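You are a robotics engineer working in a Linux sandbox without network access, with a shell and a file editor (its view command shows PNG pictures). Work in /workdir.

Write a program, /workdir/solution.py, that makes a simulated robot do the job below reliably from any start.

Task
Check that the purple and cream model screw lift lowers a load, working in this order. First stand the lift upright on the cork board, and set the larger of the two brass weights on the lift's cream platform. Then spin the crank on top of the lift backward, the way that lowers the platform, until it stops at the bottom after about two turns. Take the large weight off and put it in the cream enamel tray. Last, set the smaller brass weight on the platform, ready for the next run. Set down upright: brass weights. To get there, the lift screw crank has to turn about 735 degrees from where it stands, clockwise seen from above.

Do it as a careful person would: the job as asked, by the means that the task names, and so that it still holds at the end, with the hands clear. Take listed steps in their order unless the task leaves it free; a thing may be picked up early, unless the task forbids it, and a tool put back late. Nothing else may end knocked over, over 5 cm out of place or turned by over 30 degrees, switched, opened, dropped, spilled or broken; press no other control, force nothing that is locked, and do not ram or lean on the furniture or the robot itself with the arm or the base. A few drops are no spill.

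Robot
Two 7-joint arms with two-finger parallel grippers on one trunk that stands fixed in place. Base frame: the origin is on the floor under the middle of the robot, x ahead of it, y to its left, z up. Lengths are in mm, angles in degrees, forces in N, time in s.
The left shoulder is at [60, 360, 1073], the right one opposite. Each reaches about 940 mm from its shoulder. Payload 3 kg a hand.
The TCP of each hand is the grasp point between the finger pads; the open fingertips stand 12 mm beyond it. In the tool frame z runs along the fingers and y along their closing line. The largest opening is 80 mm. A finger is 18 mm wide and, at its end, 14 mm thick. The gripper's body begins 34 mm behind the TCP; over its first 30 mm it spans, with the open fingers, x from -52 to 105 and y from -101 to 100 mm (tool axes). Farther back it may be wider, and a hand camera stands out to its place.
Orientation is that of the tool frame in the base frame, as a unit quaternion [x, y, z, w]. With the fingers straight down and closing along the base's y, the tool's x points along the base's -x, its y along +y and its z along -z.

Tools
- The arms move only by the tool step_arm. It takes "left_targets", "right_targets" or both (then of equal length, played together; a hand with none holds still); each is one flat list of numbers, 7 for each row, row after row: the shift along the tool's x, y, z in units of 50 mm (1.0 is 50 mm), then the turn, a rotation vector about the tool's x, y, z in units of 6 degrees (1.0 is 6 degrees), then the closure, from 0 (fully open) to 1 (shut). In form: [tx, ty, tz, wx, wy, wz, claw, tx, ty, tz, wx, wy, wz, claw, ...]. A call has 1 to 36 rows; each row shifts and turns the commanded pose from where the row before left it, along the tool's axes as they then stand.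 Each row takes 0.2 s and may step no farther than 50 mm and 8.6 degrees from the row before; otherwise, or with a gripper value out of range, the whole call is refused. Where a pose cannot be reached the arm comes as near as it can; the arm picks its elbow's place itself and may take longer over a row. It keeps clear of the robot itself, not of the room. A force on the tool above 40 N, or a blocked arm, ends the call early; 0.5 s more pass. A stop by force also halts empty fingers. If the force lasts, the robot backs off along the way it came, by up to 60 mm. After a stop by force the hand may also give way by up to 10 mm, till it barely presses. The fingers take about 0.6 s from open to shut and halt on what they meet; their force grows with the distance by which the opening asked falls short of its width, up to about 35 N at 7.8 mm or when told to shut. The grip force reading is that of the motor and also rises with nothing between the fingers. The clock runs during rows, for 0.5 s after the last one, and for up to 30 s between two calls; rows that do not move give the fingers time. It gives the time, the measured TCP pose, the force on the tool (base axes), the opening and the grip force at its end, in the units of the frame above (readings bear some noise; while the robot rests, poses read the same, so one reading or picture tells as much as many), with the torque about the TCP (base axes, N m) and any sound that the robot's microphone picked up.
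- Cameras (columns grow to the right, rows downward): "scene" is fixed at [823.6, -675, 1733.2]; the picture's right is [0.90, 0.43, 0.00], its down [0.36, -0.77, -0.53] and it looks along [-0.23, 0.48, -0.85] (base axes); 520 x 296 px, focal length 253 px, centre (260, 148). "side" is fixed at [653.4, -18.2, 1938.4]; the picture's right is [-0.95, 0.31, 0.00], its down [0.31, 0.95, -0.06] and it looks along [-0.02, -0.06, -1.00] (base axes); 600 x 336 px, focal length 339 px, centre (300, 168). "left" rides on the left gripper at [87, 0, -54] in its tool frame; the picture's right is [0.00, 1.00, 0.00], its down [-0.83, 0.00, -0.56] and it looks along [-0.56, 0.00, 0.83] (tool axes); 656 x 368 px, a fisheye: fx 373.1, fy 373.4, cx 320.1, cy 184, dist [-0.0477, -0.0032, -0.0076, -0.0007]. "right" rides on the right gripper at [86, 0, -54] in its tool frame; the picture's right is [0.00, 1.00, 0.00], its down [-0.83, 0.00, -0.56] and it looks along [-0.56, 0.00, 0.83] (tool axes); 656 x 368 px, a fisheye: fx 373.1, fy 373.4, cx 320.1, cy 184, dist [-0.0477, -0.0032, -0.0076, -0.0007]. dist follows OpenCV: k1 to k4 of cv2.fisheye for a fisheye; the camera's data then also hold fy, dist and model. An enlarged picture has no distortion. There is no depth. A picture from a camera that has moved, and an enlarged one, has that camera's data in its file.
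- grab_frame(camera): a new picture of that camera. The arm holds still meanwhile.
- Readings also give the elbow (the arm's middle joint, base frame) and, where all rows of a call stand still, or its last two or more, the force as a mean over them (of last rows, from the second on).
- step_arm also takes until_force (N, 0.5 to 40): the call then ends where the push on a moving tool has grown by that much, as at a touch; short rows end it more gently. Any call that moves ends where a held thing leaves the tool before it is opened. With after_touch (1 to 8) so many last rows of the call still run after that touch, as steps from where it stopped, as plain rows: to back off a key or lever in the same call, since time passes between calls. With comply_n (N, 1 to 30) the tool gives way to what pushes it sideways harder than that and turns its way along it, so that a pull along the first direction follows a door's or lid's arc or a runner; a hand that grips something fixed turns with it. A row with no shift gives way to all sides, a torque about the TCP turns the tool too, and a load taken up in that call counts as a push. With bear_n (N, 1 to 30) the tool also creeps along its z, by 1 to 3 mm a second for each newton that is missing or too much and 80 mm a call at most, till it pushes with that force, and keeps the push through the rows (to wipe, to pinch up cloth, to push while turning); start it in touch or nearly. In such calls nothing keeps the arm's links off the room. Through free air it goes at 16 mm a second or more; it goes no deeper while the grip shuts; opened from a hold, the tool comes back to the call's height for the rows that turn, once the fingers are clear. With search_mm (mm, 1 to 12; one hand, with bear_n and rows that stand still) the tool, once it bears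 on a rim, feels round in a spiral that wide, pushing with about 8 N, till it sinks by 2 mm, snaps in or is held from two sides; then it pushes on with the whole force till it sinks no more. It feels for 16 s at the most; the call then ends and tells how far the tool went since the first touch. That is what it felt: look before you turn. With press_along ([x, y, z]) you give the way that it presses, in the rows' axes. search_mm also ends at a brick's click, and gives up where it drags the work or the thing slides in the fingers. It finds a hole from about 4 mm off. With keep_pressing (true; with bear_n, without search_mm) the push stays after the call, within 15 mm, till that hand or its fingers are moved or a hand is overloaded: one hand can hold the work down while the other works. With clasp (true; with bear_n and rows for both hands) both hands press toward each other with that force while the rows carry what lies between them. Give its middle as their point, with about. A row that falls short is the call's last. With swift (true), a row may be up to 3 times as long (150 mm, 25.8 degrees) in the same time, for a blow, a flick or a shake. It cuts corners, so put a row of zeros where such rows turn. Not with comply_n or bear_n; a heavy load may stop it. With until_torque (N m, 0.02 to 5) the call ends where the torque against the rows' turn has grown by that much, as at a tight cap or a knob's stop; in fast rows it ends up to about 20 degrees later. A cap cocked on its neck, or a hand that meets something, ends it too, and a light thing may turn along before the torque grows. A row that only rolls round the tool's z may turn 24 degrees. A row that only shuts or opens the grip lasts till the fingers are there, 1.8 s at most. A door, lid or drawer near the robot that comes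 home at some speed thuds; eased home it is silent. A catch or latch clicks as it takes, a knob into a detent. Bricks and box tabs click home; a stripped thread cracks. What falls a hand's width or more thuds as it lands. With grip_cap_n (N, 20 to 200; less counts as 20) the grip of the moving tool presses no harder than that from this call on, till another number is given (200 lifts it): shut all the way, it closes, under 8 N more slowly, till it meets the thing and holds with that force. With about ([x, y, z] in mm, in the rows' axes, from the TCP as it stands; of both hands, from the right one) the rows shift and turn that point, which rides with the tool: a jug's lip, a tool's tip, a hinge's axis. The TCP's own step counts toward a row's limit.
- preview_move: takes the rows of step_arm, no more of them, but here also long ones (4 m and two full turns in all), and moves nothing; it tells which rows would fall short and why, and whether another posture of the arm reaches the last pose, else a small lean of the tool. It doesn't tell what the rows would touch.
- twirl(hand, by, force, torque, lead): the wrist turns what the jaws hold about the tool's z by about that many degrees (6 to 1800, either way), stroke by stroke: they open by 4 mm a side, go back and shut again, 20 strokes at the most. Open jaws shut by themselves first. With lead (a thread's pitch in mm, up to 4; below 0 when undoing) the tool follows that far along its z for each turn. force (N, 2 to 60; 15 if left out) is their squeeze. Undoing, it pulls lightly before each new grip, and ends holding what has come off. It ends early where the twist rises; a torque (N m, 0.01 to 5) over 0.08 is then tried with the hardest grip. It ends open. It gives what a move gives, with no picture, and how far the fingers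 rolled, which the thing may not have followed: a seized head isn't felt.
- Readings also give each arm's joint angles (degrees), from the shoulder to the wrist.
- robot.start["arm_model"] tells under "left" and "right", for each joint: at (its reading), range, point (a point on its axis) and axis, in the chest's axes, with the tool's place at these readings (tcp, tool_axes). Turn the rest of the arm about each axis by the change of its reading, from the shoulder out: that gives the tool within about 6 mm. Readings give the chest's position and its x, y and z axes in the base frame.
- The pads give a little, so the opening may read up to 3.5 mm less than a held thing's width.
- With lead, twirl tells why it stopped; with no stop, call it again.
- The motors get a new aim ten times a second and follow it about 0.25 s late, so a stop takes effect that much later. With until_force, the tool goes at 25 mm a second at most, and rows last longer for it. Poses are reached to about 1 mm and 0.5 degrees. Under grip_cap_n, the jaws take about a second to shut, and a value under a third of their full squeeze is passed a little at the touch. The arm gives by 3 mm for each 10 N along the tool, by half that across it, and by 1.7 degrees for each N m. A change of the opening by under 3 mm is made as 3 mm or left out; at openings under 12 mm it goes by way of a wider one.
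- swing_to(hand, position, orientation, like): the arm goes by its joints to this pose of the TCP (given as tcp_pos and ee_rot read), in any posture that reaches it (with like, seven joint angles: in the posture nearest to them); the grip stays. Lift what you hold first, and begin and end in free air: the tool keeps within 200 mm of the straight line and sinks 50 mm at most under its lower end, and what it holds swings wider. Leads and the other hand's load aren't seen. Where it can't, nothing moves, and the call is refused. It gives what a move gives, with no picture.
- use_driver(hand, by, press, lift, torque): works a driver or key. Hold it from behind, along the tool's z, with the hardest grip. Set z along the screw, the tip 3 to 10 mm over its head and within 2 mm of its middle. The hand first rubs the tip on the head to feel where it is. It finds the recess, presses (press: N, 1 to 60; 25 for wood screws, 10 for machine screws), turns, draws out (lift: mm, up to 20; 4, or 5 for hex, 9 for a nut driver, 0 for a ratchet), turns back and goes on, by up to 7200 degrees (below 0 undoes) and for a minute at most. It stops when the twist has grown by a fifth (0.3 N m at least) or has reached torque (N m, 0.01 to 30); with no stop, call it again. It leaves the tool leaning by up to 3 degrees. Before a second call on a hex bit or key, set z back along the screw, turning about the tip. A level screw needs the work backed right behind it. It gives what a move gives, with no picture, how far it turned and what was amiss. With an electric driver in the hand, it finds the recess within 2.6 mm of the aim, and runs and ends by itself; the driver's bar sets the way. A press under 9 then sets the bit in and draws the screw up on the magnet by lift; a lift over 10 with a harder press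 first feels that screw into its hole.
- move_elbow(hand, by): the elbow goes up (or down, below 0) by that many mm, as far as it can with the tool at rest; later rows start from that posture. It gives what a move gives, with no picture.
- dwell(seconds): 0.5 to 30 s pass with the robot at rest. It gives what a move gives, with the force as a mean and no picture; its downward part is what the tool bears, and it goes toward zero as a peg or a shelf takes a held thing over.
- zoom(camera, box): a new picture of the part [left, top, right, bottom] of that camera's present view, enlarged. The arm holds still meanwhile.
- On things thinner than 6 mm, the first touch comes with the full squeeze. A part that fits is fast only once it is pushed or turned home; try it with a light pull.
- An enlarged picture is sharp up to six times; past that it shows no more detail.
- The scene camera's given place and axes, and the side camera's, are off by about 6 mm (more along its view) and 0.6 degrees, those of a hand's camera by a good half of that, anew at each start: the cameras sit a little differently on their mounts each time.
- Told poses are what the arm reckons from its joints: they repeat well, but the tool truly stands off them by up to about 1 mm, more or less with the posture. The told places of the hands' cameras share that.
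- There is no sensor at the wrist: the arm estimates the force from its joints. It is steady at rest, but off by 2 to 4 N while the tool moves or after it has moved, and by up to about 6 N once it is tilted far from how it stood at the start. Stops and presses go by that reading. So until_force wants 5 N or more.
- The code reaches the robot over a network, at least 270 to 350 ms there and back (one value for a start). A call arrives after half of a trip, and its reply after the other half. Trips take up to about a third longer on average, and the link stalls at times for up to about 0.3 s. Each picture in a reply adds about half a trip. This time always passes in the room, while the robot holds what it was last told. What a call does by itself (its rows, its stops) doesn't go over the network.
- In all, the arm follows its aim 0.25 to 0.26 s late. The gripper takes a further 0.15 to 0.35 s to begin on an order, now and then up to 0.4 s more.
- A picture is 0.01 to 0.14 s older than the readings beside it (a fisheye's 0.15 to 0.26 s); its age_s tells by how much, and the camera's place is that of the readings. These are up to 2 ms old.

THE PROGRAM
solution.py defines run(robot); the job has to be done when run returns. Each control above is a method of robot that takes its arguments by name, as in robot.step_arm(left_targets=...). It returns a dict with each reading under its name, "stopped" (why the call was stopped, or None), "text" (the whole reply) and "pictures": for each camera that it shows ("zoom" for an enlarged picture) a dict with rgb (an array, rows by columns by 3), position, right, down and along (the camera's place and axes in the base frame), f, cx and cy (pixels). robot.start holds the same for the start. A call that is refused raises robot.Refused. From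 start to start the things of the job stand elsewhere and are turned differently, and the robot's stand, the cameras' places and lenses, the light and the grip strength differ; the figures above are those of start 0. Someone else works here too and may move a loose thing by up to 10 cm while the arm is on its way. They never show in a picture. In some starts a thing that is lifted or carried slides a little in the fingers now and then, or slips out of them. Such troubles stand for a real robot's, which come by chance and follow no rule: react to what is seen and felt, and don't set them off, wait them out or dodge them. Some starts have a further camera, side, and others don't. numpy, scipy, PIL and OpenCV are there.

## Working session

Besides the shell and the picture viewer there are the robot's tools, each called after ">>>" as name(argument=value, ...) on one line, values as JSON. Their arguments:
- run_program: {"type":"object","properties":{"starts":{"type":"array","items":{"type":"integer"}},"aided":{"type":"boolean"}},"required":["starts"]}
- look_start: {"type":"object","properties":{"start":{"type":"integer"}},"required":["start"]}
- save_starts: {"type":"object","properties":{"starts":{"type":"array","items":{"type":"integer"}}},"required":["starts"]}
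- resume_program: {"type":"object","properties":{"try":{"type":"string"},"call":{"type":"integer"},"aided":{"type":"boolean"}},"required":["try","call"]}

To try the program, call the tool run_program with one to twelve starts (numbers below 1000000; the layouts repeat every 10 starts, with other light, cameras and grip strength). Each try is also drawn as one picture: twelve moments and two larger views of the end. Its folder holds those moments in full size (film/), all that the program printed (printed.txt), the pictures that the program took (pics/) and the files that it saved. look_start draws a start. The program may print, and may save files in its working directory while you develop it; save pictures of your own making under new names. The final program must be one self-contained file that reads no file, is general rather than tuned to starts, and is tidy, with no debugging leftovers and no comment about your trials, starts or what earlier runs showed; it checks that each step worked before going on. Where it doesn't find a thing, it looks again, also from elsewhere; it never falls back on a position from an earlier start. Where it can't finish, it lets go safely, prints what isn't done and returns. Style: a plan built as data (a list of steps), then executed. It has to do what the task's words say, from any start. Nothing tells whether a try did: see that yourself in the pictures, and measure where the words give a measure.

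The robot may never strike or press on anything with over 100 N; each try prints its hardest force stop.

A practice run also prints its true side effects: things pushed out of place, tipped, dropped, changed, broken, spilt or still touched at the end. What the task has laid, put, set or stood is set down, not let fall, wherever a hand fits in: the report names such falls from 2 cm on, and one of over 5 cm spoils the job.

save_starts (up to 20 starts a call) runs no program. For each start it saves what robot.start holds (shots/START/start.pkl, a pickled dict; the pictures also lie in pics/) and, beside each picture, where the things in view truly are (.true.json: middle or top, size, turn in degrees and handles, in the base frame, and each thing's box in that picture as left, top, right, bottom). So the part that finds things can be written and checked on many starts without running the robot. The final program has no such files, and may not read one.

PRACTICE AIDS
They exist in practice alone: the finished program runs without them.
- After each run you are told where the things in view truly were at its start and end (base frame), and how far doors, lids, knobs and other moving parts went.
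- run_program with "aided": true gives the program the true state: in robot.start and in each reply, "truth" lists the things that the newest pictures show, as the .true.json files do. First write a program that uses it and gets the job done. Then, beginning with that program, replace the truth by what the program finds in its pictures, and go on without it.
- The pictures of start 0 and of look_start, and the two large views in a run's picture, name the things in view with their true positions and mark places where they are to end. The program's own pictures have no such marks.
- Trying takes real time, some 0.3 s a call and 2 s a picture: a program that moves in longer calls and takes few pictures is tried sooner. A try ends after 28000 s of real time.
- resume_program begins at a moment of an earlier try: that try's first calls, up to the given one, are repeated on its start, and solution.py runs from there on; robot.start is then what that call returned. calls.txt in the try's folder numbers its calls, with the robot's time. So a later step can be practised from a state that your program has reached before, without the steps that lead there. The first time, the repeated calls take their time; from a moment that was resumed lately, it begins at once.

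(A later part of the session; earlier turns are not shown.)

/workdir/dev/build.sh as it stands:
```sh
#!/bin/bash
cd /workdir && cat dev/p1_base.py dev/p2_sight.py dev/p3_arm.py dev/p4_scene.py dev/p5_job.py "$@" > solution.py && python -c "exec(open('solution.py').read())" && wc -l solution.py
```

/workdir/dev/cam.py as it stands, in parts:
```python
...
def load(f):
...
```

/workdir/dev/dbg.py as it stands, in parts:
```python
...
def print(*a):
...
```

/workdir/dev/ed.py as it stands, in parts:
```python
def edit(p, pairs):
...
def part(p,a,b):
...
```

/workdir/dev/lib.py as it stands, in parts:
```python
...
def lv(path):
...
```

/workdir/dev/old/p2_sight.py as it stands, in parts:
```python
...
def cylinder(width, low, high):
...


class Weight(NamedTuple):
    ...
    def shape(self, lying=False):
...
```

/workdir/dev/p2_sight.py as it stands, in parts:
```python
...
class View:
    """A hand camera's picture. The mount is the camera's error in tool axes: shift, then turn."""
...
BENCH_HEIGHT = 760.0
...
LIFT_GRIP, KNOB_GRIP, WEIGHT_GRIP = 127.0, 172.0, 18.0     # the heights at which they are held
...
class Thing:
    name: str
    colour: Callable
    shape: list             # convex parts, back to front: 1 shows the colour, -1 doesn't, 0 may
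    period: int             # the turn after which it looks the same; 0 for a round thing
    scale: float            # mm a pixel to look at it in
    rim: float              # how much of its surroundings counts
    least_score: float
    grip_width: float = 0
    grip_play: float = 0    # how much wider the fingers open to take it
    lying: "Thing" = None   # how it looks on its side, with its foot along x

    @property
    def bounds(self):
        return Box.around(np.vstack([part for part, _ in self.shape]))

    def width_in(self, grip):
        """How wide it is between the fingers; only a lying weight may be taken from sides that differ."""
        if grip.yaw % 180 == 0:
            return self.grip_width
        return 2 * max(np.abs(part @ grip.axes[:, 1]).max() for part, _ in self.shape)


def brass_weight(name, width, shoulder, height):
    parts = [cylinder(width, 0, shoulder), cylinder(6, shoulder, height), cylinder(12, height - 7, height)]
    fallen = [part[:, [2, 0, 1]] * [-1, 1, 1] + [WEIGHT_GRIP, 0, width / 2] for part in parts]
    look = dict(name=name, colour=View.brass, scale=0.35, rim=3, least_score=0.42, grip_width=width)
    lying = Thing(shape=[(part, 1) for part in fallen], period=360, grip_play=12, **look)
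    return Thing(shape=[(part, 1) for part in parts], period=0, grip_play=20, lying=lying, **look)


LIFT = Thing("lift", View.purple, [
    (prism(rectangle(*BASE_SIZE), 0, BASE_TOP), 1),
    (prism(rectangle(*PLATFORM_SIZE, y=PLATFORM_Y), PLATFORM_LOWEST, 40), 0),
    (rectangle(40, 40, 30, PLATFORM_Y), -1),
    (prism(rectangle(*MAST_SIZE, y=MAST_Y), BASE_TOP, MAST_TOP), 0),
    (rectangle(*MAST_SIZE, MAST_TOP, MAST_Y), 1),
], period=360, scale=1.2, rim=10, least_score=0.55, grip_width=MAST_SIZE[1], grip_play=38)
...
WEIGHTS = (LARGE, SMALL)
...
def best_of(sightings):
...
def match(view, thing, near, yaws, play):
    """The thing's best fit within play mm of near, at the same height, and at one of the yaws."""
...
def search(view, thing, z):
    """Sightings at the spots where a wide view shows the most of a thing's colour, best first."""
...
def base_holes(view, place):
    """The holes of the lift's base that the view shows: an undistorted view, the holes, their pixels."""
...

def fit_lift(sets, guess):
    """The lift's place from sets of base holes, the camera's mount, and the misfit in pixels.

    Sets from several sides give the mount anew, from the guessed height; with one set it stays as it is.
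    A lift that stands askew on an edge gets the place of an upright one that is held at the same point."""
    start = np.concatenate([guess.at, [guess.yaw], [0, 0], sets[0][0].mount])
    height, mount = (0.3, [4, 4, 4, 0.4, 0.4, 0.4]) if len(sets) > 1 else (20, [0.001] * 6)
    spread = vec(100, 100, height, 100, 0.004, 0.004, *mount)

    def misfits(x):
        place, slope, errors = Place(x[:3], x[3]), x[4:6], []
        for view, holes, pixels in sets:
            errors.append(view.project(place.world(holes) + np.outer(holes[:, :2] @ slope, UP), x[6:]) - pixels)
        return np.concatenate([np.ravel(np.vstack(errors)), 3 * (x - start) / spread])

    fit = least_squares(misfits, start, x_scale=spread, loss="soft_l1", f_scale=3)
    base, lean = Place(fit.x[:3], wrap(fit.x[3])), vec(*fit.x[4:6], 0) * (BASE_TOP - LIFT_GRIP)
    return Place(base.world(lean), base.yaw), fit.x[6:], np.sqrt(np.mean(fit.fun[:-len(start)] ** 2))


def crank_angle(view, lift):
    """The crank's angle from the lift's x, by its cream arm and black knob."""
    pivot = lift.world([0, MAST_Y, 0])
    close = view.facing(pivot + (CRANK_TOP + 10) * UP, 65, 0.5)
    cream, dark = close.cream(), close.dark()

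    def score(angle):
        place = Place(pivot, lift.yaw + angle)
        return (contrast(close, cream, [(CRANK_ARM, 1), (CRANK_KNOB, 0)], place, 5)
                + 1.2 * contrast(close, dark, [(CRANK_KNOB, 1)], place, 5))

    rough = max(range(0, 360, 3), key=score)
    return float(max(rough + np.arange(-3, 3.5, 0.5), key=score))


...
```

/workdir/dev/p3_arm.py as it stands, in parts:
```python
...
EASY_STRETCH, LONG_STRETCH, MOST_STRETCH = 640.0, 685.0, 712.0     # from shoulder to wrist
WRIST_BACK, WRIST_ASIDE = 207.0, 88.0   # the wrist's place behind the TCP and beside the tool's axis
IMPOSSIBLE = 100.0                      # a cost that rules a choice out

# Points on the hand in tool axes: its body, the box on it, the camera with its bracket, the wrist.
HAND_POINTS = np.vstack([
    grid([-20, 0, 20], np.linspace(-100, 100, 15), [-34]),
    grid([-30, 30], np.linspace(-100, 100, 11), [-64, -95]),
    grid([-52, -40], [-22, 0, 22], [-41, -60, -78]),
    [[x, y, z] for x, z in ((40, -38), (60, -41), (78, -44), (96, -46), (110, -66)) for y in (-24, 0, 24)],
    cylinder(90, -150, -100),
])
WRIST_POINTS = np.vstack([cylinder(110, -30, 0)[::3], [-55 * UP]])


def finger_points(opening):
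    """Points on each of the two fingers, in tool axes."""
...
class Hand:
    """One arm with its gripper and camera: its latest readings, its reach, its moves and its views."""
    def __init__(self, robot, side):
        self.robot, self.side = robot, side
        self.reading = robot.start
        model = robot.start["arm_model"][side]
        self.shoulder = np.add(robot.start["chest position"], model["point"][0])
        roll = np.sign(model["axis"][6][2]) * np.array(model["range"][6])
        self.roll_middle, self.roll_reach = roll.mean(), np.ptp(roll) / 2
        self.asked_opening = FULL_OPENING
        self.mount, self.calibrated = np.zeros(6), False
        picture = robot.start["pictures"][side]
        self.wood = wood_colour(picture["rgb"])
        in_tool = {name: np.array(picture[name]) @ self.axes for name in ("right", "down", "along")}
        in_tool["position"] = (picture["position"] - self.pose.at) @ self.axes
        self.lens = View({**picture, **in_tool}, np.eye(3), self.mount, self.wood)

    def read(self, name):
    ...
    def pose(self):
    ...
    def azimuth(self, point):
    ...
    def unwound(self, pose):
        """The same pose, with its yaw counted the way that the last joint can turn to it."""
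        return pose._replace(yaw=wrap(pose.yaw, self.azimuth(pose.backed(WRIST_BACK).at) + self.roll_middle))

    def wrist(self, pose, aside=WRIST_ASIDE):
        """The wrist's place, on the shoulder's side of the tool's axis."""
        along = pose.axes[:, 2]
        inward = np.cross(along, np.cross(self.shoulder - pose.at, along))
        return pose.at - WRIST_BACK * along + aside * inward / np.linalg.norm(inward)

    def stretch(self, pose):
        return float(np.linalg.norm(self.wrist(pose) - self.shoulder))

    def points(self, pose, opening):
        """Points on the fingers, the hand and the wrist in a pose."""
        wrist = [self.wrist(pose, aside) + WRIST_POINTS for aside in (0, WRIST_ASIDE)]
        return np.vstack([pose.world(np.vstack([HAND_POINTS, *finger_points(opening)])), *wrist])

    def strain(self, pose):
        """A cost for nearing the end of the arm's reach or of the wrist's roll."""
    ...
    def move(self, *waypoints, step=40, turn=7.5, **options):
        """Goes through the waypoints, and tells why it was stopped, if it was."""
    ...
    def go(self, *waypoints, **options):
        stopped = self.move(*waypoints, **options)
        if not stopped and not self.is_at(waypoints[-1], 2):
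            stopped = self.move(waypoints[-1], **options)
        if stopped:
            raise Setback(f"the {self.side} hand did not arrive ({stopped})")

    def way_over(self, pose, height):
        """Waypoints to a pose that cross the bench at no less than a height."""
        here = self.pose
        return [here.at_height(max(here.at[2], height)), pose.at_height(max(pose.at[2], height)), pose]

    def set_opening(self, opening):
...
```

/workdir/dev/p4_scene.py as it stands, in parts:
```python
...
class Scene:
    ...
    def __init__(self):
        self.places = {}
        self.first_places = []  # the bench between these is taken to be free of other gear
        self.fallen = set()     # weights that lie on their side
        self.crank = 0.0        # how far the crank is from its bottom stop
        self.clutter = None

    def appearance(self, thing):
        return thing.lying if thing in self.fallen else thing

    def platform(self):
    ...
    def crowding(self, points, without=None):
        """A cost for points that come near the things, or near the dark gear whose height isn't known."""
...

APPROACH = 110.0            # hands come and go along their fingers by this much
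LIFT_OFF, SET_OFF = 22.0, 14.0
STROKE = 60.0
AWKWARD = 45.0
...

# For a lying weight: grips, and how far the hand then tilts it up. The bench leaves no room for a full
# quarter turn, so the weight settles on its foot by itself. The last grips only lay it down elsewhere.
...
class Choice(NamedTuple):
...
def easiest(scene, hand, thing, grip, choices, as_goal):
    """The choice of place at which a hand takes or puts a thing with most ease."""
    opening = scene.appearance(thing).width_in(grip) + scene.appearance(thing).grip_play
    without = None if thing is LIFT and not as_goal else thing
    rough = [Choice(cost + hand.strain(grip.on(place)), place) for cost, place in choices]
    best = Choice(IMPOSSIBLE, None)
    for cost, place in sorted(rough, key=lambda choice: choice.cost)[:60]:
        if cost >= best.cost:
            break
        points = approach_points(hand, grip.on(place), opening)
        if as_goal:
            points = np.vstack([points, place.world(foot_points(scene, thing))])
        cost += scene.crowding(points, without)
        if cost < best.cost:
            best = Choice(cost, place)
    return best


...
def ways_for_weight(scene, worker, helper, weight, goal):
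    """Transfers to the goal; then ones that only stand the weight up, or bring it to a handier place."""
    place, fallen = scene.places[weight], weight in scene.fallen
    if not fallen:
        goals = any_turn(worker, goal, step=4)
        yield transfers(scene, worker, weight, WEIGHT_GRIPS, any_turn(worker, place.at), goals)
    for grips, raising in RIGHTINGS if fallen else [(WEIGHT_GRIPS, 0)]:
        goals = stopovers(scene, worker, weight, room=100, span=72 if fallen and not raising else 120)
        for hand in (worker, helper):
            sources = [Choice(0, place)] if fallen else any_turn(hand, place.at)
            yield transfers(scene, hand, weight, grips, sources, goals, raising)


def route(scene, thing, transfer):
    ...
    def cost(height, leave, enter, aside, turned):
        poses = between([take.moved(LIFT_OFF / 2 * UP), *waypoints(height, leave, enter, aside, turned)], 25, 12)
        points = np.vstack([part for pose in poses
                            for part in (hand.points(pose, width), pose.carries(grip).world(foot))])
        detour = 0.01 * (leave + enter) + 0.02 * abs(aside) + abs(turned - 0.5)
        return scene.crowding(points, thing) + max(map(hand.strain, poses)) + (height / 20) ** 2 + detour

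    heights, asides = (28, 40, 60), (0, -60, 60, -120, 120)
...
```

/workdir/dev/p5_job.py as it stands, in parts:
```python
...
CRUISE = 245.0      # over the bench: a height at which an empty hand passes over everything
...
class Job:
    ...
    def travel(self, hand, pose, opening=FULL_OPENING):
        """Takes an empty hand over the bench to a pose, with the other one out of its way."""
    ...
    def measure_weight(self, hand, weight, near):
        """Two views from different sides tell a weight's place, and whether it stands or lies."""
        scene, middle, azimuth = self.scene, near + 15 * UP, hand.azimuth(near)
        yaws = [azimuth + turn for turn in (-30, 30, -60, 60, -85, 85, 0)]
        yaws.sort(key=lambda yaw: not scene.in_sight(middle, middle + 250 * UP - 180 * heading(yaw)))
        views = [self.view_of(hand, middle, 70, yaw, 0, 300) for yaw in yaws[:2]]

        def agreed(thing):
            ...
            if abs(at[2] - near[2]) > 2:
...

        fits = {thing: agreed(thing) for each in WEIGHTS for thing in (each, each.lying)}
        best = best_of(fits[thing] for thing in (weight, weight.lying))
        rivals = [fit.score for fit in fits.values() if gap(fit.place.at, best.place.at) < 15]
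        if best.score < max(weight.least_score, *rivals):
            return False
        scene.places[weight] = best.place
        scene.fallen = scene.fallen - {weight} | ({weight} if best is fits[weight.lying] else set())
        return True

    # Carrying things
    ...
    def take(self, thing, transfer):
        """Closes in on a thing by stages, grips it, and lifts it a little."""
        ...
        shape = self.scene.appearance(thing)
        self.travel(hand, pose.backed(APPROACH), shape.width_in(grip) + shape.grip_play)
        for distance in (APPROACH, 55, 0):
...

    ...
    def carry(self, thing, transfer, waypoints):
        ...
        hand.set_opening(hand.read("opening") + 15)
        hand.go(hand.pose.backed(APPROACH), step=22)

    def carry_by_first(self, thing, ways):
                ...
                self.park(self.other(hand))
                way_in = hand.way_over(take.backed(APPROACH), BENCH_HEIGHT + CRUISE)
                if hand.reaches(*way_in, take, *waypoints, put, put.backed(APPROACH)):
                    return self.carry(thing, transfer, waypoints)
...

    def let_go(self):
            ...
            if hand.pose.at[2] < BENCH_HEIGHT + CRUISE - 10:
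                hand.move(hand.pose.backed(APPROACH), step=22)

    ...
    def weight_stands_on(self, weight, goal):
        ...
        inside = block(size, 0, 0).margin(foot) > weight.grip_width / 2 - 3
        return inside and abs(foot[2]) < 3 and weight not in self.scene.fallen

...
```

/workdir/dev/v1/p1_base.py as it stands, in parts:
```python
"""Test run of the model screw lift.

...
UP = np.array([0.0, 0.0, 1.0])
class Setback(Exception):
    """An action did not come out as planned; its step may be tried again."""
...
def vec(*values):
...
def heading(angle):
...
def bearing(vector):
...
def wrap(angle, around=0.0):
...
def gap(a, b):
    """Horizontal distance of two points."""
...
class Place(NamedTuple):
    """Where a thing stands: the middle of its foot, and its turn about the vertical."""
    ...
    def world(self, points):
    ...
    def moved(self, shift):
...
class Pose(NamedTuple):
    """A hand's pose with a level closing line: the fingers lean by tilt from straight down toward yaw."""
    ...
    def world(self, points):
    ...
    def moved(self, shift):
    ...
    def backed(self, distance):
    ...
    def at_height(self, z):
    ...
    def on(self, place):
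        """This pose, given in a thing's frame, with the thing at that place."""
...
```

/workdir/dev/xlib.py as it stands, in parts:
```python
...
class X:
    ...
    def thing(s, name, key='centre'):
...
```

```bash
cd /workdir; cat > dev/t25.py <<'E'
exec(open('dev/lib.py').read())
import re
s=pickle.load(open('shots/0/start.pkl','rb'))
class R: start=s
hands={k:Hand(R,k) for k in ('left','right')}
def fk(side,J):
    m=s['arm_model'][side]; P=[np.array(p,float) for p in m['point']]; A=[np.array(a,float) for a in m['axis']]
    tcp=np.array(m['tcp'],float); T=np.array(m['tool_axes'],float).T
    for i in range(7):
        Rm=Rotation.from_rotvec(A[i]/np.linalg.norm(A[i])*(J[i]-m['at'][i]),degrees=True).as_matrix()
        for k in range(i+1,7): P[k]=P[i]+Rm@(P[k]-P[i]); A[k]=Rm@A[k]
        tcp=P[i]+Rm@(tcp-P[i]); T=Rm@T
    c=np.array(s['chest position'])
    return [p+c for p in P],A,tcp+c,T
if __name__=='__main__':
  rows=[]
  for f in sorted(glob.glob('runs/00[78]*/log.txt')):
    for l in open(f):
        m=re.search(r'arm (right) .*J \[(.*?)\]',l)
        if not m: continue
        J=np.array(m[2].split(),float); P,A,tcp,T=fk(m[1],J); h=hands[m[1]]
        if tcp[2]>850: continue
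        yaw=bearing(T[:,1])-90; tilt=np.degrees(np.arctan2(T[:,2]@heading(yaw),-T[2,2])); pose=Pose(tcp,yaw,tilt)
        errs=[]
        for up in (0,150,300,450):
            along=T[:,2]; inward=np.cross(along,np.cross(h.shoulder+up*UP-tcp,along)); inward/=np.linalg.norm(inward)
            w=tcp-207*along+88*inward; ax=np.cross(along,inward)
            errs.append((np.linalg.norm(w-P[4]),np.degrees(np.arccos(np.clip(ax@A[5],-1,1)))))
        rows.append(np.ravel(errs))
        if 'blocked' in l or errs[0][0]>45: print(f[5:17],J.astype(int),'tcp',tcp.round(),round(yaw),round(tilt),'w',P[4].round(),'ax',(A[5]*100).round(),'el',P[3].round(),np.round(np.ravel(errs)),'BLOCK' if 'blocked' in l else '')
  rows=np.array(rows); print(len(rows)); print(np.percentile(rows,[50,90,100],axis=0))
E
python dev/t25.py | cut -c1-220 | tail -40
```

```text
007_start17/ [ 37  37 -11 128 -35 -14  34] tcp [560. -42. 780.] 32 27 w [ 452. -168.  931.] ax [-86.  44. -25.] el [ 273. -219. 1277.] [51. 34. 51. 34. 51. 34. 52. 34.] 
007_start18/ [ 49  56 -31  90  61  20 -39] tcp [770. -99. 812.] 20 27 w [ 605. -100.  964.] ax [25. 93. 28.] el [ 290. -160. 1191.] [59. 39. 59. 39. 59. 39. 60. 40.] 
007_start18/ [ 50  56 -31  90  61  20 -39] tcp [766. -86. 812.] 21 27 w [600. -90. 964.] ax [24. 93. 28.] el [ 286. -156. 1191.] [59. 39. 59. 39. 59. 39. 60. 40.] 
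007_start18/ [ 24  31  -8 123  78  -1 -67] tcp [ 650. -291.  826.] 7 27 w [ 517. -225.  995.] ax [77. 49. 42.] el [ 277. -276. 1302.] [97. 67. 97. 67. 97. 67. 97. 67.] 
007_start18/ [ 20  40  -4 114  84  -3 -74] tcp [ 673. -290.  781.] 7 27 w [ 548. -217.  954.] ax [82. 38. 43.] el [ 312. -274. 1262.] [106.  74. 107.  75. 107.  75. 109.  76.] 
007_start18/ [ 20  40  -4 114  84  -3 -74] tcp [ 673. -290.  781.] 7 27 w [ 548. -217.  954.] ax [82. 38. 43.] el [ 312. -274. 1262.] [106.  74. 107.  75. 107.  75. 109.  76.] 
007_start18/ [ 23  37  -7 117  78  -1 -68] tcp [ 672. -283.  800.] 8 27 w [ 538. -218.  969.] ax [77. 49. 42.] el [ 299. -269. 1276.] [97. 67. 97. 67. 97. 67. 98. 67.] 
007_start18/ [ 20  30  -3 124  78  -4 -68] tcp [ 644. -288.  829.] 7 27 w [ 511. -221.  997.] ax [77. 47. 42.] el [ 277. -286. 1305.] [ 99.  69. 100.  69. 100.  69. 101.  70.] 
007_start18/ [ 15  40   2 114  87  -6 -78] tcp [ 664. -287.  777.] 6 27 w [ 547. -213.  953.] ax [85. 30. 44.] el [ 316. -288. 1262.] [113.  80. 113.  80. 114.  80. 114.  81.] 
007_start18/ [ 15  40   2 114  87  -6 -78] tcp [ 664. -287.  777.] 6 27 w [ 547. -213.  953.] ax [85. 30. 44.] el [ 316. -288. 1262.] [113.  80. 113.  80. 114.  80. 114.  81.] 
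007_start18/ [ 43  54 -22  91  50  16 -33] tcp [762. -86. 799.] 21 26 w [598. -98. 952.] ax [16. 96. 25.] el [ 301. -178. 1197.] [51. 34. 51. 34. 51. 33. 51. 33.] 
007_start20/ [ 68  48 -40 117  42   9  16] tcp [ 654. -122.  808.] -14 27 w [ 484. -103.  954.] ax [ -0.  99. -13.] el [ 213. -123. 1237.] [48. 32. 58. 38. 68. 46. 80. 54.] 
007_start20/ [ 68  48 -40 117  42   9  16] tcp [ 654. -122.  808.] -14 27 w [ 484. -103.  954.] ax [ -0.  99. -13.] el [ 213. -123. 1237.] [48. 32. 58. 38. 68. 46. 80. 54.] 
007_start21/ [ 21  35  -6 119  49  -1 -41] tcp [ 694. -265.  823.] 9 27 w [ 534. -229.  977.] ax [46. 84. 29.] el [ 295. -279. 1285.] [62. 41. 62. 41. 63. 42. 63. 42.] 
007_start21/ [ 17  44  -2 111  48  -2 -42] tcp [ 716. -258.  774.] 10 27 w [ 558. -225.  930.] ax [47. 83. 30.] el [ 327. -281. 1243.] [62. 41. 61. 41. 61. 41. 61. 40.] 
007_start21/ [ 17  44  -2 111  48  -2 -42] tcp [ 716. -258.  774.] 10 27 w [ 558. -225.  930.] ax [47. 83. 30.] el [ 327. -281. 1243.] [62. 41. 61. 41. 61. 41. 61. 40.] 
007_start9/l [ 64  63 -49  86  64  31 -20] tcp [767. -45. 849.] 12 26 w [598. -49. 997.] ax [11. 98. 15.] el [ 250. -112. 1168.] [54. 36. 57. 38. 61. 40. 66. 44.] 
007_start9/l [ 59  72 -47  75  66  31 -18] tcp [790. -31. 798.] 12 27 w [620. -41. 946.] ax [ 7. 99. 14.] el [ 275. -119. 1117.] [51. 34. 54. 36. 58. 38. 62. 42.] 
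007_start9/l [ 59  72 -47  75  66  31 -18] tcp [790. -31. 798.] 12 27 w [620. -41. 946.] ax [ 7. 99. 14.] el [ 275. -119. 1117.] [51. 34. 54. 36. 58. 38. 62. 42.] 
007_start9/l [ 48  57 -43 106  91  21 -56] tcp [ 724. -335.  778.] -2 27 w [ 589. -256.  940.] ax [76. 54. 36.] el [ 301. -176. 1194.] [91. 62. 93. 63. 95. 65. 99. 68.] 
007_start9/l [ 73  45 -37 110  79  18 -56] tcp [617.   4. 829.] 33 27 w [463. -11. 992.] ax [32. 87. 38.] el [ 186. -116. 1250.] [82. 56. 82. 56. 82. 55. 81. 55.] 
007_start9/l [ 69  54 -34 101  83  17 -58] tcp [642.  17. 784.] 33 28 w [485.   5. 944.] ax [33. 86. 39.] el [ 209. -100. 1203.] [85. 58. 85. 58. 86. 58. 86. 59.] 
007_start9/l [ 69  54 -34 101  83  17 -58] tcp [642.  17. 784.] 33 28 w [485.   5. 944.] ax [33. 86. 39.] el [ 209. -100. 1203.] [85. 58. 85. 58. 86. 58. 86. 59.] 
007_start9/l [ 59  72 -48  76  63  31 -11] tcp [793. -48. 800.] 7 26 w [623. -51. 947.] ax [ 6. 99.  8.] el [ 276. -119. 1118.] [50. 33. 54. 35. 58. 39. 64. 43.] 
008_start100 [  27   32  -26  118   62   46 -125] tcp [ 637. -295.  821.] 80 27 w [ 562. -330. 1030.] ax [70. 62. 35.] el [ 282. -288. 1302.] [58. 39. 48. 32. 38. 25. 29. 19.] 
008_start100 [  26   38  -21  114   68   43 -129] tcp [ 647. -258.  781.] 82 28 w [ 572. -296.  990.] ax [72. 59. 37.] el [ 302. -275. 1274.] [62. 41. 52. 34. 42. 27. 31. 21.] 
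008_start100 [  26   38  -21  114   68   43 -129] tcp [ 647. -258.  781.] 82 28 w [ 572. -296.  990.] ax [72. 59. 37.] el [ 302. -275. 1274.] [62. 41. 52. 34. 42. 27. 31. 21.] 
008_start100 [  26   38  -21  114   68   43 -129] tcp [ 647. -258.  781.] 82 28 w [ 572. -296.  990.] ax [72. 59. 37.] el [ 302. -275. 1274.] [62. 41. 52. 34. 42. 27. 31. 21.] 
008_start100 [  27   39  -23  114   68   43 -129] tcp [ 646. -272.  775.] 81 27 w [ 572. -304.  985.] ax [73. 59. 35.] el [ 304. -272. 1271.] [62. 41. 52. 35. 43. 28. 33. 22.] 
008_start100 [ 33  61 -28  75  -4  66 -55] tcp [ 737. -285.  779.] 72 -33 w [ 689. -194.  979.] ax [-33.  83. -46.] el [ 342. -223. 1162.] [ 3.  2.  5.  3. 12.  8. 18. 12.] BLOCK
008_start100 [ 34  61 -29  74  -2  66 -56] tcp [ 743. -273.  787.] 72 -32 w [ 690. -186.  988.] ax [-31.  84. -45.] el [ 340. -219. 1163.] [ 2.  1.  6.  4. 13.  8. 19. 12.] BLOCK
008_start100 [ 34  61 -29  74  -1  67 -56] tcp [ 738. -272.  786.] 71 -32 w [ 690. -186.  988.] ax [-30.  85. -44.] el [ 340. -219. 1163.] [ 1.  0.  7.  4. 13.  9. 19. 12.] BLOCK
008_start100 [ 35  61 -30  75  -1  66 -57] tcp [ 738. -273.  785.] 73 -32 w [ 687. -185.  986.] ax [-31.  84. -45.] el [ 338. -215. 1164.] [ 1.  0.  7.  4. 14.  9. 19. 13.] BLOCK
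008_start100 [ 36  61 -31  74   0  66 -57] tcp [ 744. -263.  795.] 73 -31 w [ 688. -176.  994.] ax [-30.  84. -45.] el [ 336. -212. 1164.] [ 0.  0.  8.  5. 14.  9. 20. 13.] BLOCK
008_start107 [ 33  65 -20  64 -33  70 -60] tcp [ 783. -232.  810.] -261 -51 w [ 688. -112.  975.] ax [-58.  47. -67.] el [ 343. -210. 1136.] [21. 14.  9.  6.  2.  1. 12.  8.] BLOCK
008_start107 [ 33  88 -34  27 -21  95 -64] tcp [ 781. -229.  813.] 90 -62 w [703. -64. 945.] ax [-44.  43. -79.] el [ 352. -225. 1016.] [ 6.  4.  7.  4. 18. 12. 27. 18.] BLOCK
185
[[ 20.2  13.2  18.   11.7  20.9  13.7  26.1  17.1]
 [ 88.5  60.5  85.5  58.1  83.3  56.6  84.4  57.3]
 [147.6 114.  147.6 114.  147.6 114.  147.7 114.1]]
```

```bash
cd /workdir; cat > dev/t26.py <<'E'
exec(open('dev/lib.py').read())
import re
src=open('dev/p2_sight.py').read()
fsrc=src[src.index('def fit_lift'):src.index('def crank_angle')]
items=[]
for f in sorted(glob.glob('runs/00[78]*/log.txt')):
    L=open(f).read().split('\n'); n=0
    for i,l in enumerate(L):
        m=re.match(r'\[ *(\d+) .*fit_lift',l)
        if not m: continue
        g=re.search(r'sight lift [\d.]+\(\[(.*?)\] (.*?)\)',L[i-1])
        if not g: continue
        p=f[:-7]+'c%03d.pkl'%int(m[1]); v,pose,d=lv(p)
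        if not d['mount'].any(): continue
        T=d['truth']['model screw lift']
        if T.get('tilt',0)>0 and n>2: continue
        n+=T.get('tilt',0)>0
        if T.get('tilt',0)==0 and i%3: continue
        guess=Place(np.array(g[1].split(),float),float(g[2]))
        items.append((p,base_holes(v,guess),guess,T))
print(len(items))
for sp in (0.004,0.01,0.02,0.05):
    ns=dict(globals()); exec(fsrc.replace('0.004, 0.004',f'{sp}, {sp}').replace('return Place(base.world(lean), base.yaw), fit.x[6:]','return Place(base.world(lean), base.yaw), fit.x[:6]'),ns)
    E=[]
    for p,s,guess,T in items:
        pl,x,mis=ns['fit_lift']([s],guess)
        e=pl.at[:2]-T['centre'][:2]
        if T.get('tilt',0)>0: print(sp,p[5:],len(s[1]),'lean deg',np.degrees(np.hypot(*x[4:6])).round(1),'at',pl.at,'base',x[:3],'truth',T['centre'],'mis %.2f'%mis)
        else: E.append([np.hypot(*e),np.degrees(np.hypot(*x[4:6])),abs(pl.at[2]+71-T['centre'][2]),mis])
    print(sp,'upright',np.round(np.percentile(E,[50,90,100],axis=0),2).tolist())
E
python dev/t26.py
```

```text
56
0.004 008_start100/c036.pkl 45 lean deg 0.1 at [587.4  63.1 764.8] base [587.3  62.9 764.8] truth [590.0, 67.0, 835.0] mis 0.95
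0.004 008_start102/c046.pkl 59 lean deg 1.2 at [768.6  45.5 765.5] base [769.6  43.2 765.5] truth [768.0, 47.0, 835.0] mis 1.06
0.004 008_start102/c050.pkl 59 lean deg 1.0 at [768.6  44.8 765.1] base [769.4  42.9 765.1] truth [768.0, 47.0, 835.0] mis 1.10
0.004 008_start102/c053.pkl 59 lean deg 1.1 at [768.7  45.4 765.5] base [769.6  43.4 765.5] truth [768.0, 47.0, 835.0] mis 1.09
0.004 008_start104/c034.pkl 54 lean deg 0.2 at [711.  107.7 766.3] base [711.2 107.4 766.3] truth [708.0, 111.0, 836.0] mis 1.00
0.004 008_start104/c038.pkl 54 lean deg 0.2 at [710.7 107.5 767.1] base [711.  107.2 767.1] truth [708.0, 111.0, 836.0] mis 1.07
0.004 008_start104/c044.pkl 54 lean deg 0.2 at [711.1 108.4 767.9] base [711.4 108.  767.9] truth [708.0, 111.0, 836.0] mis 1.09
0.004 008_start107/c035.pkl 47 lean deg 0.1 at [699.8  44.8 763.5] base [699.8  44.6 763.5] truth [701.0, 49.0, 835.0] mis 0.92
0.004 upright [[1.16, 0.01, 0.61, 0.24], [2.14, 0.02, 3.54, 0.35], [2.83, 0.03, 4.11, 0.49]]
0.01 008_start100/c036.pkl 45 lean deg 0.9 at [587.9  64.7 764.6] base [587.3  63.  764.6] truth [590.0, 67.0, 835.0] mis 0.77
0.01 008_start102/c046.pkl 59 lean deg 3.1 at [767.5  48.9 764.6] base [770.   43.3 764.6] truth [768.0, 47.0, 835.0] mis 0.43
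0.01 008_start102/c050.pkl 59 lean deg 3.0 at [767.4  48.5 764.2] base [769.8  43.  764.2] truth [768.0, 47.0, 835.0] mis 0.46
0.01 008_start102/c053.pkl 59 lean deg 3.0 at [767.5  49.  764.6] base [769.9  43.5 764.6] truth [768.0, 47.0, 835.0] mis 0.46
0.01 008_start104/c034.pkl 54 lean deg 1.8 at [709.  110.1 765.3] base [711.4 107.6 765.3] truth [708.0, 111.0, 836.0] mis 0.61
0.01 008_start104/c038.pkl 54 lean deg 2.0 at [708.6 110.3 765.8] base [711.3 107.4 765.8] truth [708.0, 111.0, 836.0] mis 0.61
0.01 008_start104/c044.pkl 54 lean deg 2.1 at [708.9 111.2 766.6] base [711.8 108.2 766.6] truth [708.0, 111.0, 836.0] mis 0.62
0.01 008_start107/c035.pkl 47 lean deg 0.9 at [700.3  46.3 763.4] base [699.8  44.6 763.4] truth [701.0, 49.0, 835.0] mis 0.76
0.01 upright [[1.11, 0.06, 0.6, 0.23], [2.12, 0.09, 3.56, 0.35], [2.74, 0.13, 4.08, 0.49]]
0.02 008_start100/c036.pkl 45 lean deg 2.6 at [589.1  67.8 764.5] base [587.3  63.  764.5] truth [590.0, 67.0, 835.0] mis 0.45
0.02 008_start102/c046.pkl 59 lean deg 3.7 at [767.   49.9 764.2] base [770.1  43.4 764.2] truth [768.0, 47.0, 835.0] mis 0.28
0.02 008_start102/c050.pkl 59 lean deg 3.6 at [766.9  49.5 763.9] base [769.9  43.1 763.9] truth [768.0, 47.0, 835.0] mis 0.31
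0.02 008_start102/c053.pkl 59 lean deg 3.6 at [767.   50.  764.3] base [770.   43.6 764.3] truth [768.0, 47.0, 835.0] mis 0.31
0.02 008_start104/c034.pkl 54 lean deg 2.9 at [707.5 111.8 764.6] base [711.6 107.7 764.6] truth [708.0, 111.0, 836.0] mis 0.35
0.02 008_start104/c038.pkl 54 lean deg 3.1 at [707.2 111.8 765. ] base [711.5 107.5 765. ] truth [708.0, 111.0, 836.0] mis 0.38
0.02 008_start104/c044.pkl 54 lean deg 3.1 at [707.6 112.7 765.8] base [712.  108.3 765.8] truth [708.0, 111.0, 836.0] mis 0.39
0.02 008_start107/c035.pkl 47 lean deg 2.6 at [701.5  49.5 763.2] base [699.8  44.7 763.2] truth [701.0, 49.0, 835.0] mis 0.43
0.02 upright [[1.07, 0.13, 0.63, 0.22], [2.11, 0.21, 3.57, 0.35], [2.63, 0.26, 4.04, 0.48]]
0.05 008_start100/c036.pkl 45 lean deg 3.7 at [589.9  69.9 764.4] base [587.3  63.1 764.4] truth [590.0, 67.0, 835.0] mis 0.27
0.05 008_start102/c046.pkl 59 lean deg 4.0 at [766.7  50.5 764. ] base [770.2  43.4 764. ] truth [768.0, 47.0, 835.0] mis 0.21
0.05 008_start102/c050.pkl 59 lean deg 3.9 at [766.5  50.2 763.7] base [770.   43.1 763.7] truth [768.0, 47.0, 835.0] mis 0.25
0.05 008_start102/c053.pkl 59 lean deg 4.0 at [766.7  50.7 764.1] base [770.1  43.6 764.1] truth [768.0, 47.0, 835.0] mis 0.25
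0.05 008_start104/c034.pkl 54 lean deg 3.7 at [706.4 112.7 764.1] base [711.7 107.8 764.1] truth [708.0, 111.0, 836.0] mis 0.23
0.05 008_start104/c038.pkl 54 lean deg 3.7 at [706.3 112.6 764.5] base [711.6 107.6 764.5] truth [708.0, 111.0, 836.0] mis 0.29
0.05 008_start104/c044.pkl 54 lean deg 3.8 at [706.6 113.5 765.3] base [712.1 108.4 765.3] truth [708.0, 111.0, 836.0] mis 0.31
0.05 008_start107/c035.pkl 47 lean deg 3.8 at [702.5  51.8 763.1] base [699.7  44.7 763.1] truth [701.0, 49.0, 835.0] mis 0.22
0.05 upright [[1.08, 0.19, 0.64, 0.22], [2.06, 0.32, 3.57, 0.35], [2.55, 0.38, 4.01, 0.48]]
```

```bash
cd /workdir; cat dev/ed.py; cat > /tmp/e.py <<'E'
exec(open('dev/ed.py').read())
edit('dev/p2_sight.py', [
('''    lying: "Thing" = None   # how it looks on its side, with its foot along x
''','''    toppled: tuple = ()     # how it may look when it has fallen over, with its foot toward x
'''),
('''only a lying weight may be taken''','''only a toppled weight may be taken'''),
('''    fallen = [part[:, [2, 0, 1]] * [-1, 1, 1] + [WEIGHT_GRIP, 0, width / 2] for part in parts]
    look = dict(name=name, colour=View.brass, scale=0.35, rim=3, least_score=0.42, grip_width=width)
    lying = Thing(shape=[(part, 1) for part in fallen], period=360, grip_play=12, **look)
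    return Thing(shape=[(part, 1) for part in parts], period=0, grip_play=20, lying=lying, **look)
''','''    look = dict(name=name, colour=View.brass, scale=0.35, rim=3, least_score=0.42, grip_width=width)

    def toppled(dip):
        """On its side, with its knob dipping by an angle in radians."""
        turned = [Rotation.from_euler("y", -np.pi / 2 - dip).apply(part - WEIGHT_GRIP * UP) for part in parts]
        lowest = np.vstack(turned)[:, 2].min()
        return Thing(shape=[(part - lowest * UP, 1) for part in turned], period=360, grip_play=12, **look)

    postures = toppled(0), toppled(np.arctan2(width / 2 - 6, height - shoulder))
    return Thing(shape=[(part, 1) for part in parts], period=0, grip_play=20, toppled=postures, **look)
'''),
('''    height, mount = (0.3, [4, 4, 4, 0.4, 0.4, 0.4]) if len(sets) > 1 else (20, [0.001] * 6)
    spread = vec(100, 100, height, 100, 0.004, 0.004, *mount)
''','''    height, level, mount = (0.3, 0.004, [4, 4, 4, 0.4, 0.4, 0.4]) if len(sets) > 1 else (20, 0.03, [0.001] * 6)
    spread = vec(100, 100, height, 100, level, level, *mount)
'''),
])
edit('dev/p3_arm.py', [
('''# Points on the hand in tool axes: its body, the box on it, the camera with its bracket, the wrist.''',
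 '''# Points on the hand in tool axes: its body, the box on it, the camera with its bracket, the last joint.'''),
('''    cylinder(90, -150, -100),
])
WRIST_POINTS = np.vstack([cylinder(110, -30, 0)[::3], [-55 * UP]])
''','''    cylinder(90, -150, -100)[::2], cylinder(110, -250, -200)[::2],
])
# Points round the wrist, with z along its hinge; the forearm bulges on one side.
WRIST_POINTS = np.vstack([cylinder(110, -55, -5), cylinder(110, 45, 90), cylinder(60, 115, 135)])[::3]
'''),
('''        self.mount, self.calibrated = np.zeros(6), False
''','''        self.mount, self.calibrated = np.zeros(6), False
        self.snags = []     # the poses in which it has been stopped
'''),
('''    def wrist(self, pose, aside=WRIST_ASIDE):
        """The wrist's place, on the shoulder's side of the tool's axis."""
        along = pose.axes[:, 2]
        inward = np.cross(along, np.cross(self.shoulder - pose.at, along))
        return pose.at - WRIST_BACK * along + aside * inward / np.linalg.norm(inward)

    def stretch(self, pose):
        return float(np.linalg.norm(self.wrist(pose) - self.shoulder))

    def points(self, pose, opening):
        """Points on the fingers, the hand and the wrist in a pose."""
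        wrist = [self.wrist(pose, aside) + WRIST_POINTS for aside in (0, WRIST_ASIDE)]
        return np.vstack([pose.world(np.vstack([HAND_POINTS, *finger_points(opening)])), *wrist])
''','''    def wrist(self, pose):
        """The wrist's place, on the shoulder's side of the tool's axis, and its axes as rows."""
        along = pose.axes[:, 2]
        hinge = np.cross(along, self.shoulder - pose.at)
        hinge /= np.linalg.norm(hinge)
        inward = np.cross(hinge, along)
        return pose.at - WRIST_BACK * along + WRIST_ASIDE * inward, np.array([inward, along, hinge])

    def stretch(self, pose):
        return float(np.linalg.norm(self.wrist(pose)[0] - self.shoulder))

    def within_reach(self, pose):
        """The pose, drawn in toward the shoulder if it is too far."""
        return pose.moved(-1.1 * max(0, self.stretch(pose) - MOST_STRETCH) * heading(self.azimuth(pose.at)))

    def points(self, pose, opening):
        """Points on the fingers, the hand and the wrist in a pose."""
        wrist, axes = self.wrist(pose)
        return np.vstack([pose.world(np.vstack([HAND_POINTS, *finger_points(opening)])), wrist + WRIST_POINTS @ axes])
'''),
('''    # Moves

''','''    def wariness(self, pose):
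        """A cost for coming again to where the hand has been stopped."""
        return 40 * sum(np.linalg.norm(pose.at - snag.at) < 60
                        and np.hypot(wrap(pose.yaw - snag.yaw), pose.tilt - snag.tilt) < 15 for snag in self.snags)

    # Moves

'''),
('''        if stopped:
            raise Setback(f"the {self.side} hand did not arrive ({stopped})")
''','''        if stopped:
            self.snags.append(self.pose)
            raise Setback(f"the {self.side} hand did not arrive ({stopped})")
'''),
('''        here = self.pose
        return [here.at_height(max(here.at[2], height)), pose.at_height(max(pose.at[2], height)), pose]
''','''        return [*(self.within_reach(end.at_height(max(end.at[2], height))) for end in (self.pose, pose)), pose]

    def withdrawn(self, pose):
        """Where the hand starts from on its way in to a pose, and ends on its way out."""
        return self.within_reach(pose.backed(APPROACH))
'''),
('''                break
        return pose

    def look''','''                break
        return self.within_reach(pose)

    def look'''),
('''IMPOSSIBLE = 100.0                      # a cost that rules a choice out
''','''APPROACH = 110.0                        # hands come and go along their fingers by this much
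IMPOSSIBLE = 100.0                      # a cost that rules a choice out
'''),
])
edit('dev/p4_scene.py', [
('''        self.fallen = set()     # weights that lie on their side
''','''        self.postures = {}      # how each weight was seen: as itself, or toppled
'''),
('''        return thing.lying if thing in self.fallen else thing
''','''        return self.postures.get(thing, thing)

    def stands(self, thing):
        return self.appearance(thing) is thing
'''),
('''APPROACH = 110.0            # hands come and go along their fingers by this much
''',''),
('''# For a lying weight''','''# For a toppled weight'''),
('''    rough = [Choice(cost + hand.strain(grip.on(place)), place) for cost, place in choices]
''','''    rough = [Choice(cost + hand.strain(grip.on(place)) + hand.wariness(grip.on(place)), place)
             for cost, place in choices]
'''),
('''    place, fallen = scene.places[weight], weight in scene.fallen
''','''    place, fallen = scene.places[weight], not scene.stands(weight)
'''),
('''        return scene.crowding(points, thing) + max(map(hand.strain, poses)) + (height / 20) ** 2 + detour
''','''        effort = max(hand.strain(pose) + hand.wariness(pose) / 4 for pose in poses)
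        return scene.crowding(points, thing) + effort + (height / 20) ** 2 + detour
'''),
])
edit('dev/p5_job.py', [
('''        fits = {thing: agreed(thing) for each in WEIGHTS for thing in (each, each.lying)}
        best = best_of(fits[thing] for thing in (weight, weight.lying))
        rivals = [fit.score for fit in fits.values() if gap(fit.place.at, best.place.at) < 15]
        if best.score < max(weight.least_score, *rivals):
            return False
        scene.places[weight] = best.place
        scene.fallen = scene.fallen - {weight} | ({weight} if best is fits[weight.lying] else set())
        return True
''','''        fits = {posture: agreed(posture) for each in WEIGHTS for posture in (each, *each.toppled)}
        posture = max((weight, *weight.toppled), key=lambda posture: fits[posture].score)
        score, place = fits[posture]
        if score < max(weight.least_score, *(fit.score for fit in fits.values() if gap(fit.place.at, place.at) < 15)):
            return False
        scene.places[weight], scene.postures[weight] = place, posture
        return True
'''),
('''        self.travel(hand, pose.backed(APPROACH), shape.width_in(grip) + shape.grip_play)''',
 '''        self.travel(hand, hand.withdrawn(pose), shape.width_in(grip) + shape.grip_play)'''),
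('''        hand.go(hand.pose.backed(APPROACH), step=22)''','''        hand.go(hand.withdrawn(hand.pose), step=22)'''),
('''hand.way_over(take.backed(APPROACH), BENCH_HEIGHT + CRUISE)''','''hand.way_over(hand.withdrawn(take), BENCH_HEIGHT + CRUISE)'''),
('''put, put.backed(APPROACH)):''','''put, hand.withdrawn(put)):'''),
('''                hand.move(hand.pose.backed(APPROACH), step=22)''','''                hand.move(hand.withdrawn(hand.pose), step=22)'''),
('''and weight not in self.scene.fallen''','''and self.scene.stands(weight)'''),
])
E
python /tmp/e.py; grep -n "fallen\|lying" dev/*.py | grep -v "^dev/t[0-9]\b" | cut -c1-170; cat dev/plan.py dev/t24.py
```

```text
def edit(p, pairs):
    p='/workdir/dev/'+p; s=open(p).read()
    for a,b in pairs:
        assert s.count(a)==1, (p, s.count(a), a)
        s=s.replace(a,b)
    open(p,'w').write(s)
def part(p,a,b):
    s=open('/workdir/dev/'+p).read(); i=s.index(a); return s[i:s.index(b,i)]
dev/dbg.py:12:    if isinstance(x, Thing): return x.name + ('' if x in THINGS else '(lying)')
dev/dbg.py:57:    pickle.dump(dict(kind=kind, thing=thing.name, lying=thing not in THINGS, place=tuple(place)), open(f"x{_state['calls']:03d}.pkl", 'wb'))
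dev/p2_sight.py:168:    lying: "Thing" = None   # how it looks on its side, with its foot along x
dev/p2_sight.py:175:        """How wide it is between the fingers; only a lying weight may be taken from sides that differ."""
dev/p2_sight.py:183:    fallen = [part[:, [2, 0, 1]] * [-1, 1, 1] + [WEIGHT_GRIP, 0, width / 2] for part in parts]
dev/p2_sight.py:185:    lying = Thing(shape=[(part, 1) for part in fallen], period=360, grip_play=12, **look)
dev/p2_sight.py:186:    return Thing(shape=[(part, 1) for part in parts], period=0, grip_play=20, lying=lying, **look)
dev/p4_scene.py:21:        self.fallen = set()     # weights that lie on their side
dev/p4_scene.py:26:        return thing.lying if thing in self.fallen else thing
dev/p4_scene.py:86:# For a lying weight: grips, and how far the hand then tilts it up. The bench leaves no room for a full
dev/p4_scene.py:211:    place, fallen = scene.places[weight], weight in scene.fallen
dev/p4_scene.py:212:    if not fallen:
dev/p4_scene.py:215:    for grips, raising in RIGHTINGS if fallen else [(WEIGHT_GRIPS, 0)]:
dev/p4_scene.py:216:        goals = stopovers(scene, worker, weight, room=100, span=72 if fallen and not raising else 120)
dev/p4_scene.py:218:            sources = [Choice(0, place)] if fallen else any_turn(hand, place.at)
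dev/p5_job.py:148:        fits = {thing: agreed(thing) for each in WEIGHTS for thing in (each, each.lying)}
dev/p5_job.py:149:        best = best_of(fits[thing] for thing in (weight, weight.lying))
dev/p5_job.py:154:        scene.fallen = scene.fallen - {weight} | ({weight} if best is fits[weight.lying] else set())
dev/p5_job.py:278:        return inside and abs(foot[2]) < 3 and weight not in self.scene.fallen
dev/t14.py:15:        a=sight_weight(v,w,t.at); b=sight_weight(v,w,t.at,lying=True); c=sight_weight(v,LARGE if w is SMALL else SMALL,t.at)
dev/t14.py:20:    print(t['centre'],t['yaw'],t['tilt'],sight_weight(d['view'],LARGE,at),sight_weight(d['view'],LARGE,at,lying=True))
dev/t24.py:9:    if rng.random()<0.8: sc.fallen={wt}
dev/t24.py:14:    sc.places[wt]=q; o=[f"{seed} {wt.name[0]}{'L' if sc.fallen else 'S'} {q.at.round()} y{q.yaw:.0f} d{np.sort(sc.distances(q.world(foot_points(sc,wt))+6*UP
dev/t24.py:16:        lying=bool(sc.fallen); k,t,w=first(sc,wt,ways_for_weight(sc,job.right,job.left,wt,gp)); o.append(desc(k,t,w))
dev/t24.py:17:        if t is None or k==0 and not lying: break
dev/t24.py:19:        if abs(t.put.tilt-t.take.tilt)>1: sc.fallen=set()
exec(open('/workdir/dev/t21.py').read().split("if __name__")[0])
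import json,time
class Rb: pass
def layout(n):
    r=Rb(); r.start=pickle.load(open(f'/workdir/shots/{n}/start.pkl','rb')); job=Job(r); sc=job.scene; T={}
    for f in glob.glob(f'/workdir/shots/{n}/pics/*.true.json'):
        j=json.load(open(f)); j=j if isinstance(j,list) else j['things']
        for t in j: T[t['name']+('.top' if 'top' in t else '')]=t
    sc.places={th:tp(dict(truth=T),th.name) for th in THINGS}; sc.first_places=[p.at for p in sc.places.values()]; sc.crank=735
    return job,sc
def first(sc,thing,ways):
    for k,c in enumerate(ways):
        for t in c[:6]:
            w=route(sc,thing,t)
            if w: return k,t,w
    return None,None,None
def desc(k,t,w):
    if t is None: return 'NONE'
    return f"{k}{t.hand.side[0]} c{t.cost:.0f} t{t.take.tilt:.0f}>{t.put.tilt:.0f} y{t.take.yaw:.0f}>{t.put.yaw:.0f} s{t.hand.stretch(t.take):.0f}/{t.hand.stretch(t.put):.0f} h{w[3].at[2]-760-t.grip.at[2]:.0f} l{gap(w[0].at,w[1].at):.0f} e{gap(w[-1].at,w[-2].at):.0f}"
exec(open('/workdir/dev/plan.py').read())
def one(seed):
    rng=np.random.default_rng(seed); n=seed%10; job,sc=layout(n); t0=time.time()
    k,t,w=first(sc,LIFT,ways_for_lift(sc,job.left,job.right)); sc.places[LIFT]=t.put.carries(t.grip)
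    case=seed//10%3; wt=SMALL if case==2 else LARGE; plat=sc.platform()[0].world([0,-4,0]); tray=sc.places[TRAY].at+3*UP
    if case: sc.crank=0; plat=sc.platform()[0].world([0,-4,0])
    if case==2: sc.places[LARGE]=Place(tray)
    a,gp=(plat,tray) if case==1 else (sc.places[wt].at,plat)
    if rng.random()<0.8: sc.fallen={wt}
    for _ in range(300):
        at=sc.ground(wt,a+(gp-a)*rng.random()+vec(*rng.normal(0,35,2),0)); q=Place(at,rng.uniform(-180,180))
        lo,hi=sc.appearance(wt).bounds; pts=q.world(Box(lo+1*UP,hi).points(5))
        if sc.distances(pts,wt).min()>0.5 and all(abs(sc.ground(wt,q.world([x,0,0]))[2]-at[2])<1 for x in (-8,14)): break
    sc.places[wt]=q; o=[f"{seed} {wt.name[0]}{'L' if sc.fallen else 'S'} {q.at.round()} y{q.yaw:.0f} d{np.sort(sc.distances(q.world(foot_points(sc,wt))+6*UP,wt))[:2].round()}:"]
    for _ in range(5):
        lying=bool(sc.fallen); k,t,w=first(sc,wt,ways_for_weight(sc,job.right,job.left,wt,gp)); o.append(desc(k,t,w))
        if t is None or k==0 and not lying: break
        sc.places[wt]=t.put.carries(t.grip)
        if abs(t.put.tilt-t.take.tilt)>1: sc.fallen=set()
        o.append('|')
    return ' '.join(x.split(' s')[0] if i else x for i,x in enumerate(o))
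from multiprocessing import Pool
with Pool(2) as p: r=p.map(one,range(int(sys.argv[1]),int(sys.argv[2])))
print(*r,sep='\n')Traceback (most recent call last):
  File "/tmp/e.py", line 2, in <module>
    edit('dev/p2_sight.py', [
    ~~~~^^^^^^^^^^^^^^^^^^^^^
    ('''    lying: "Thing" = None   # how it looks on its side, with its foot along x
    ^^^^^^^^^^^^^^^^^^^^^^^^^^^^^^^^^^^^^^^^^^^^^^^^^^^^^^^^^^^^^^^^^^^^^^^^^^^^^^^^^
    ...<22 lines>...
    '''),
    ^^^^^
    ])
    ^^
  File "<string>", line 2, in edit
FileNotFoundError: [Errno 2] No such file or directory: '/workdir/dev/dev/p2_sight.py'
```

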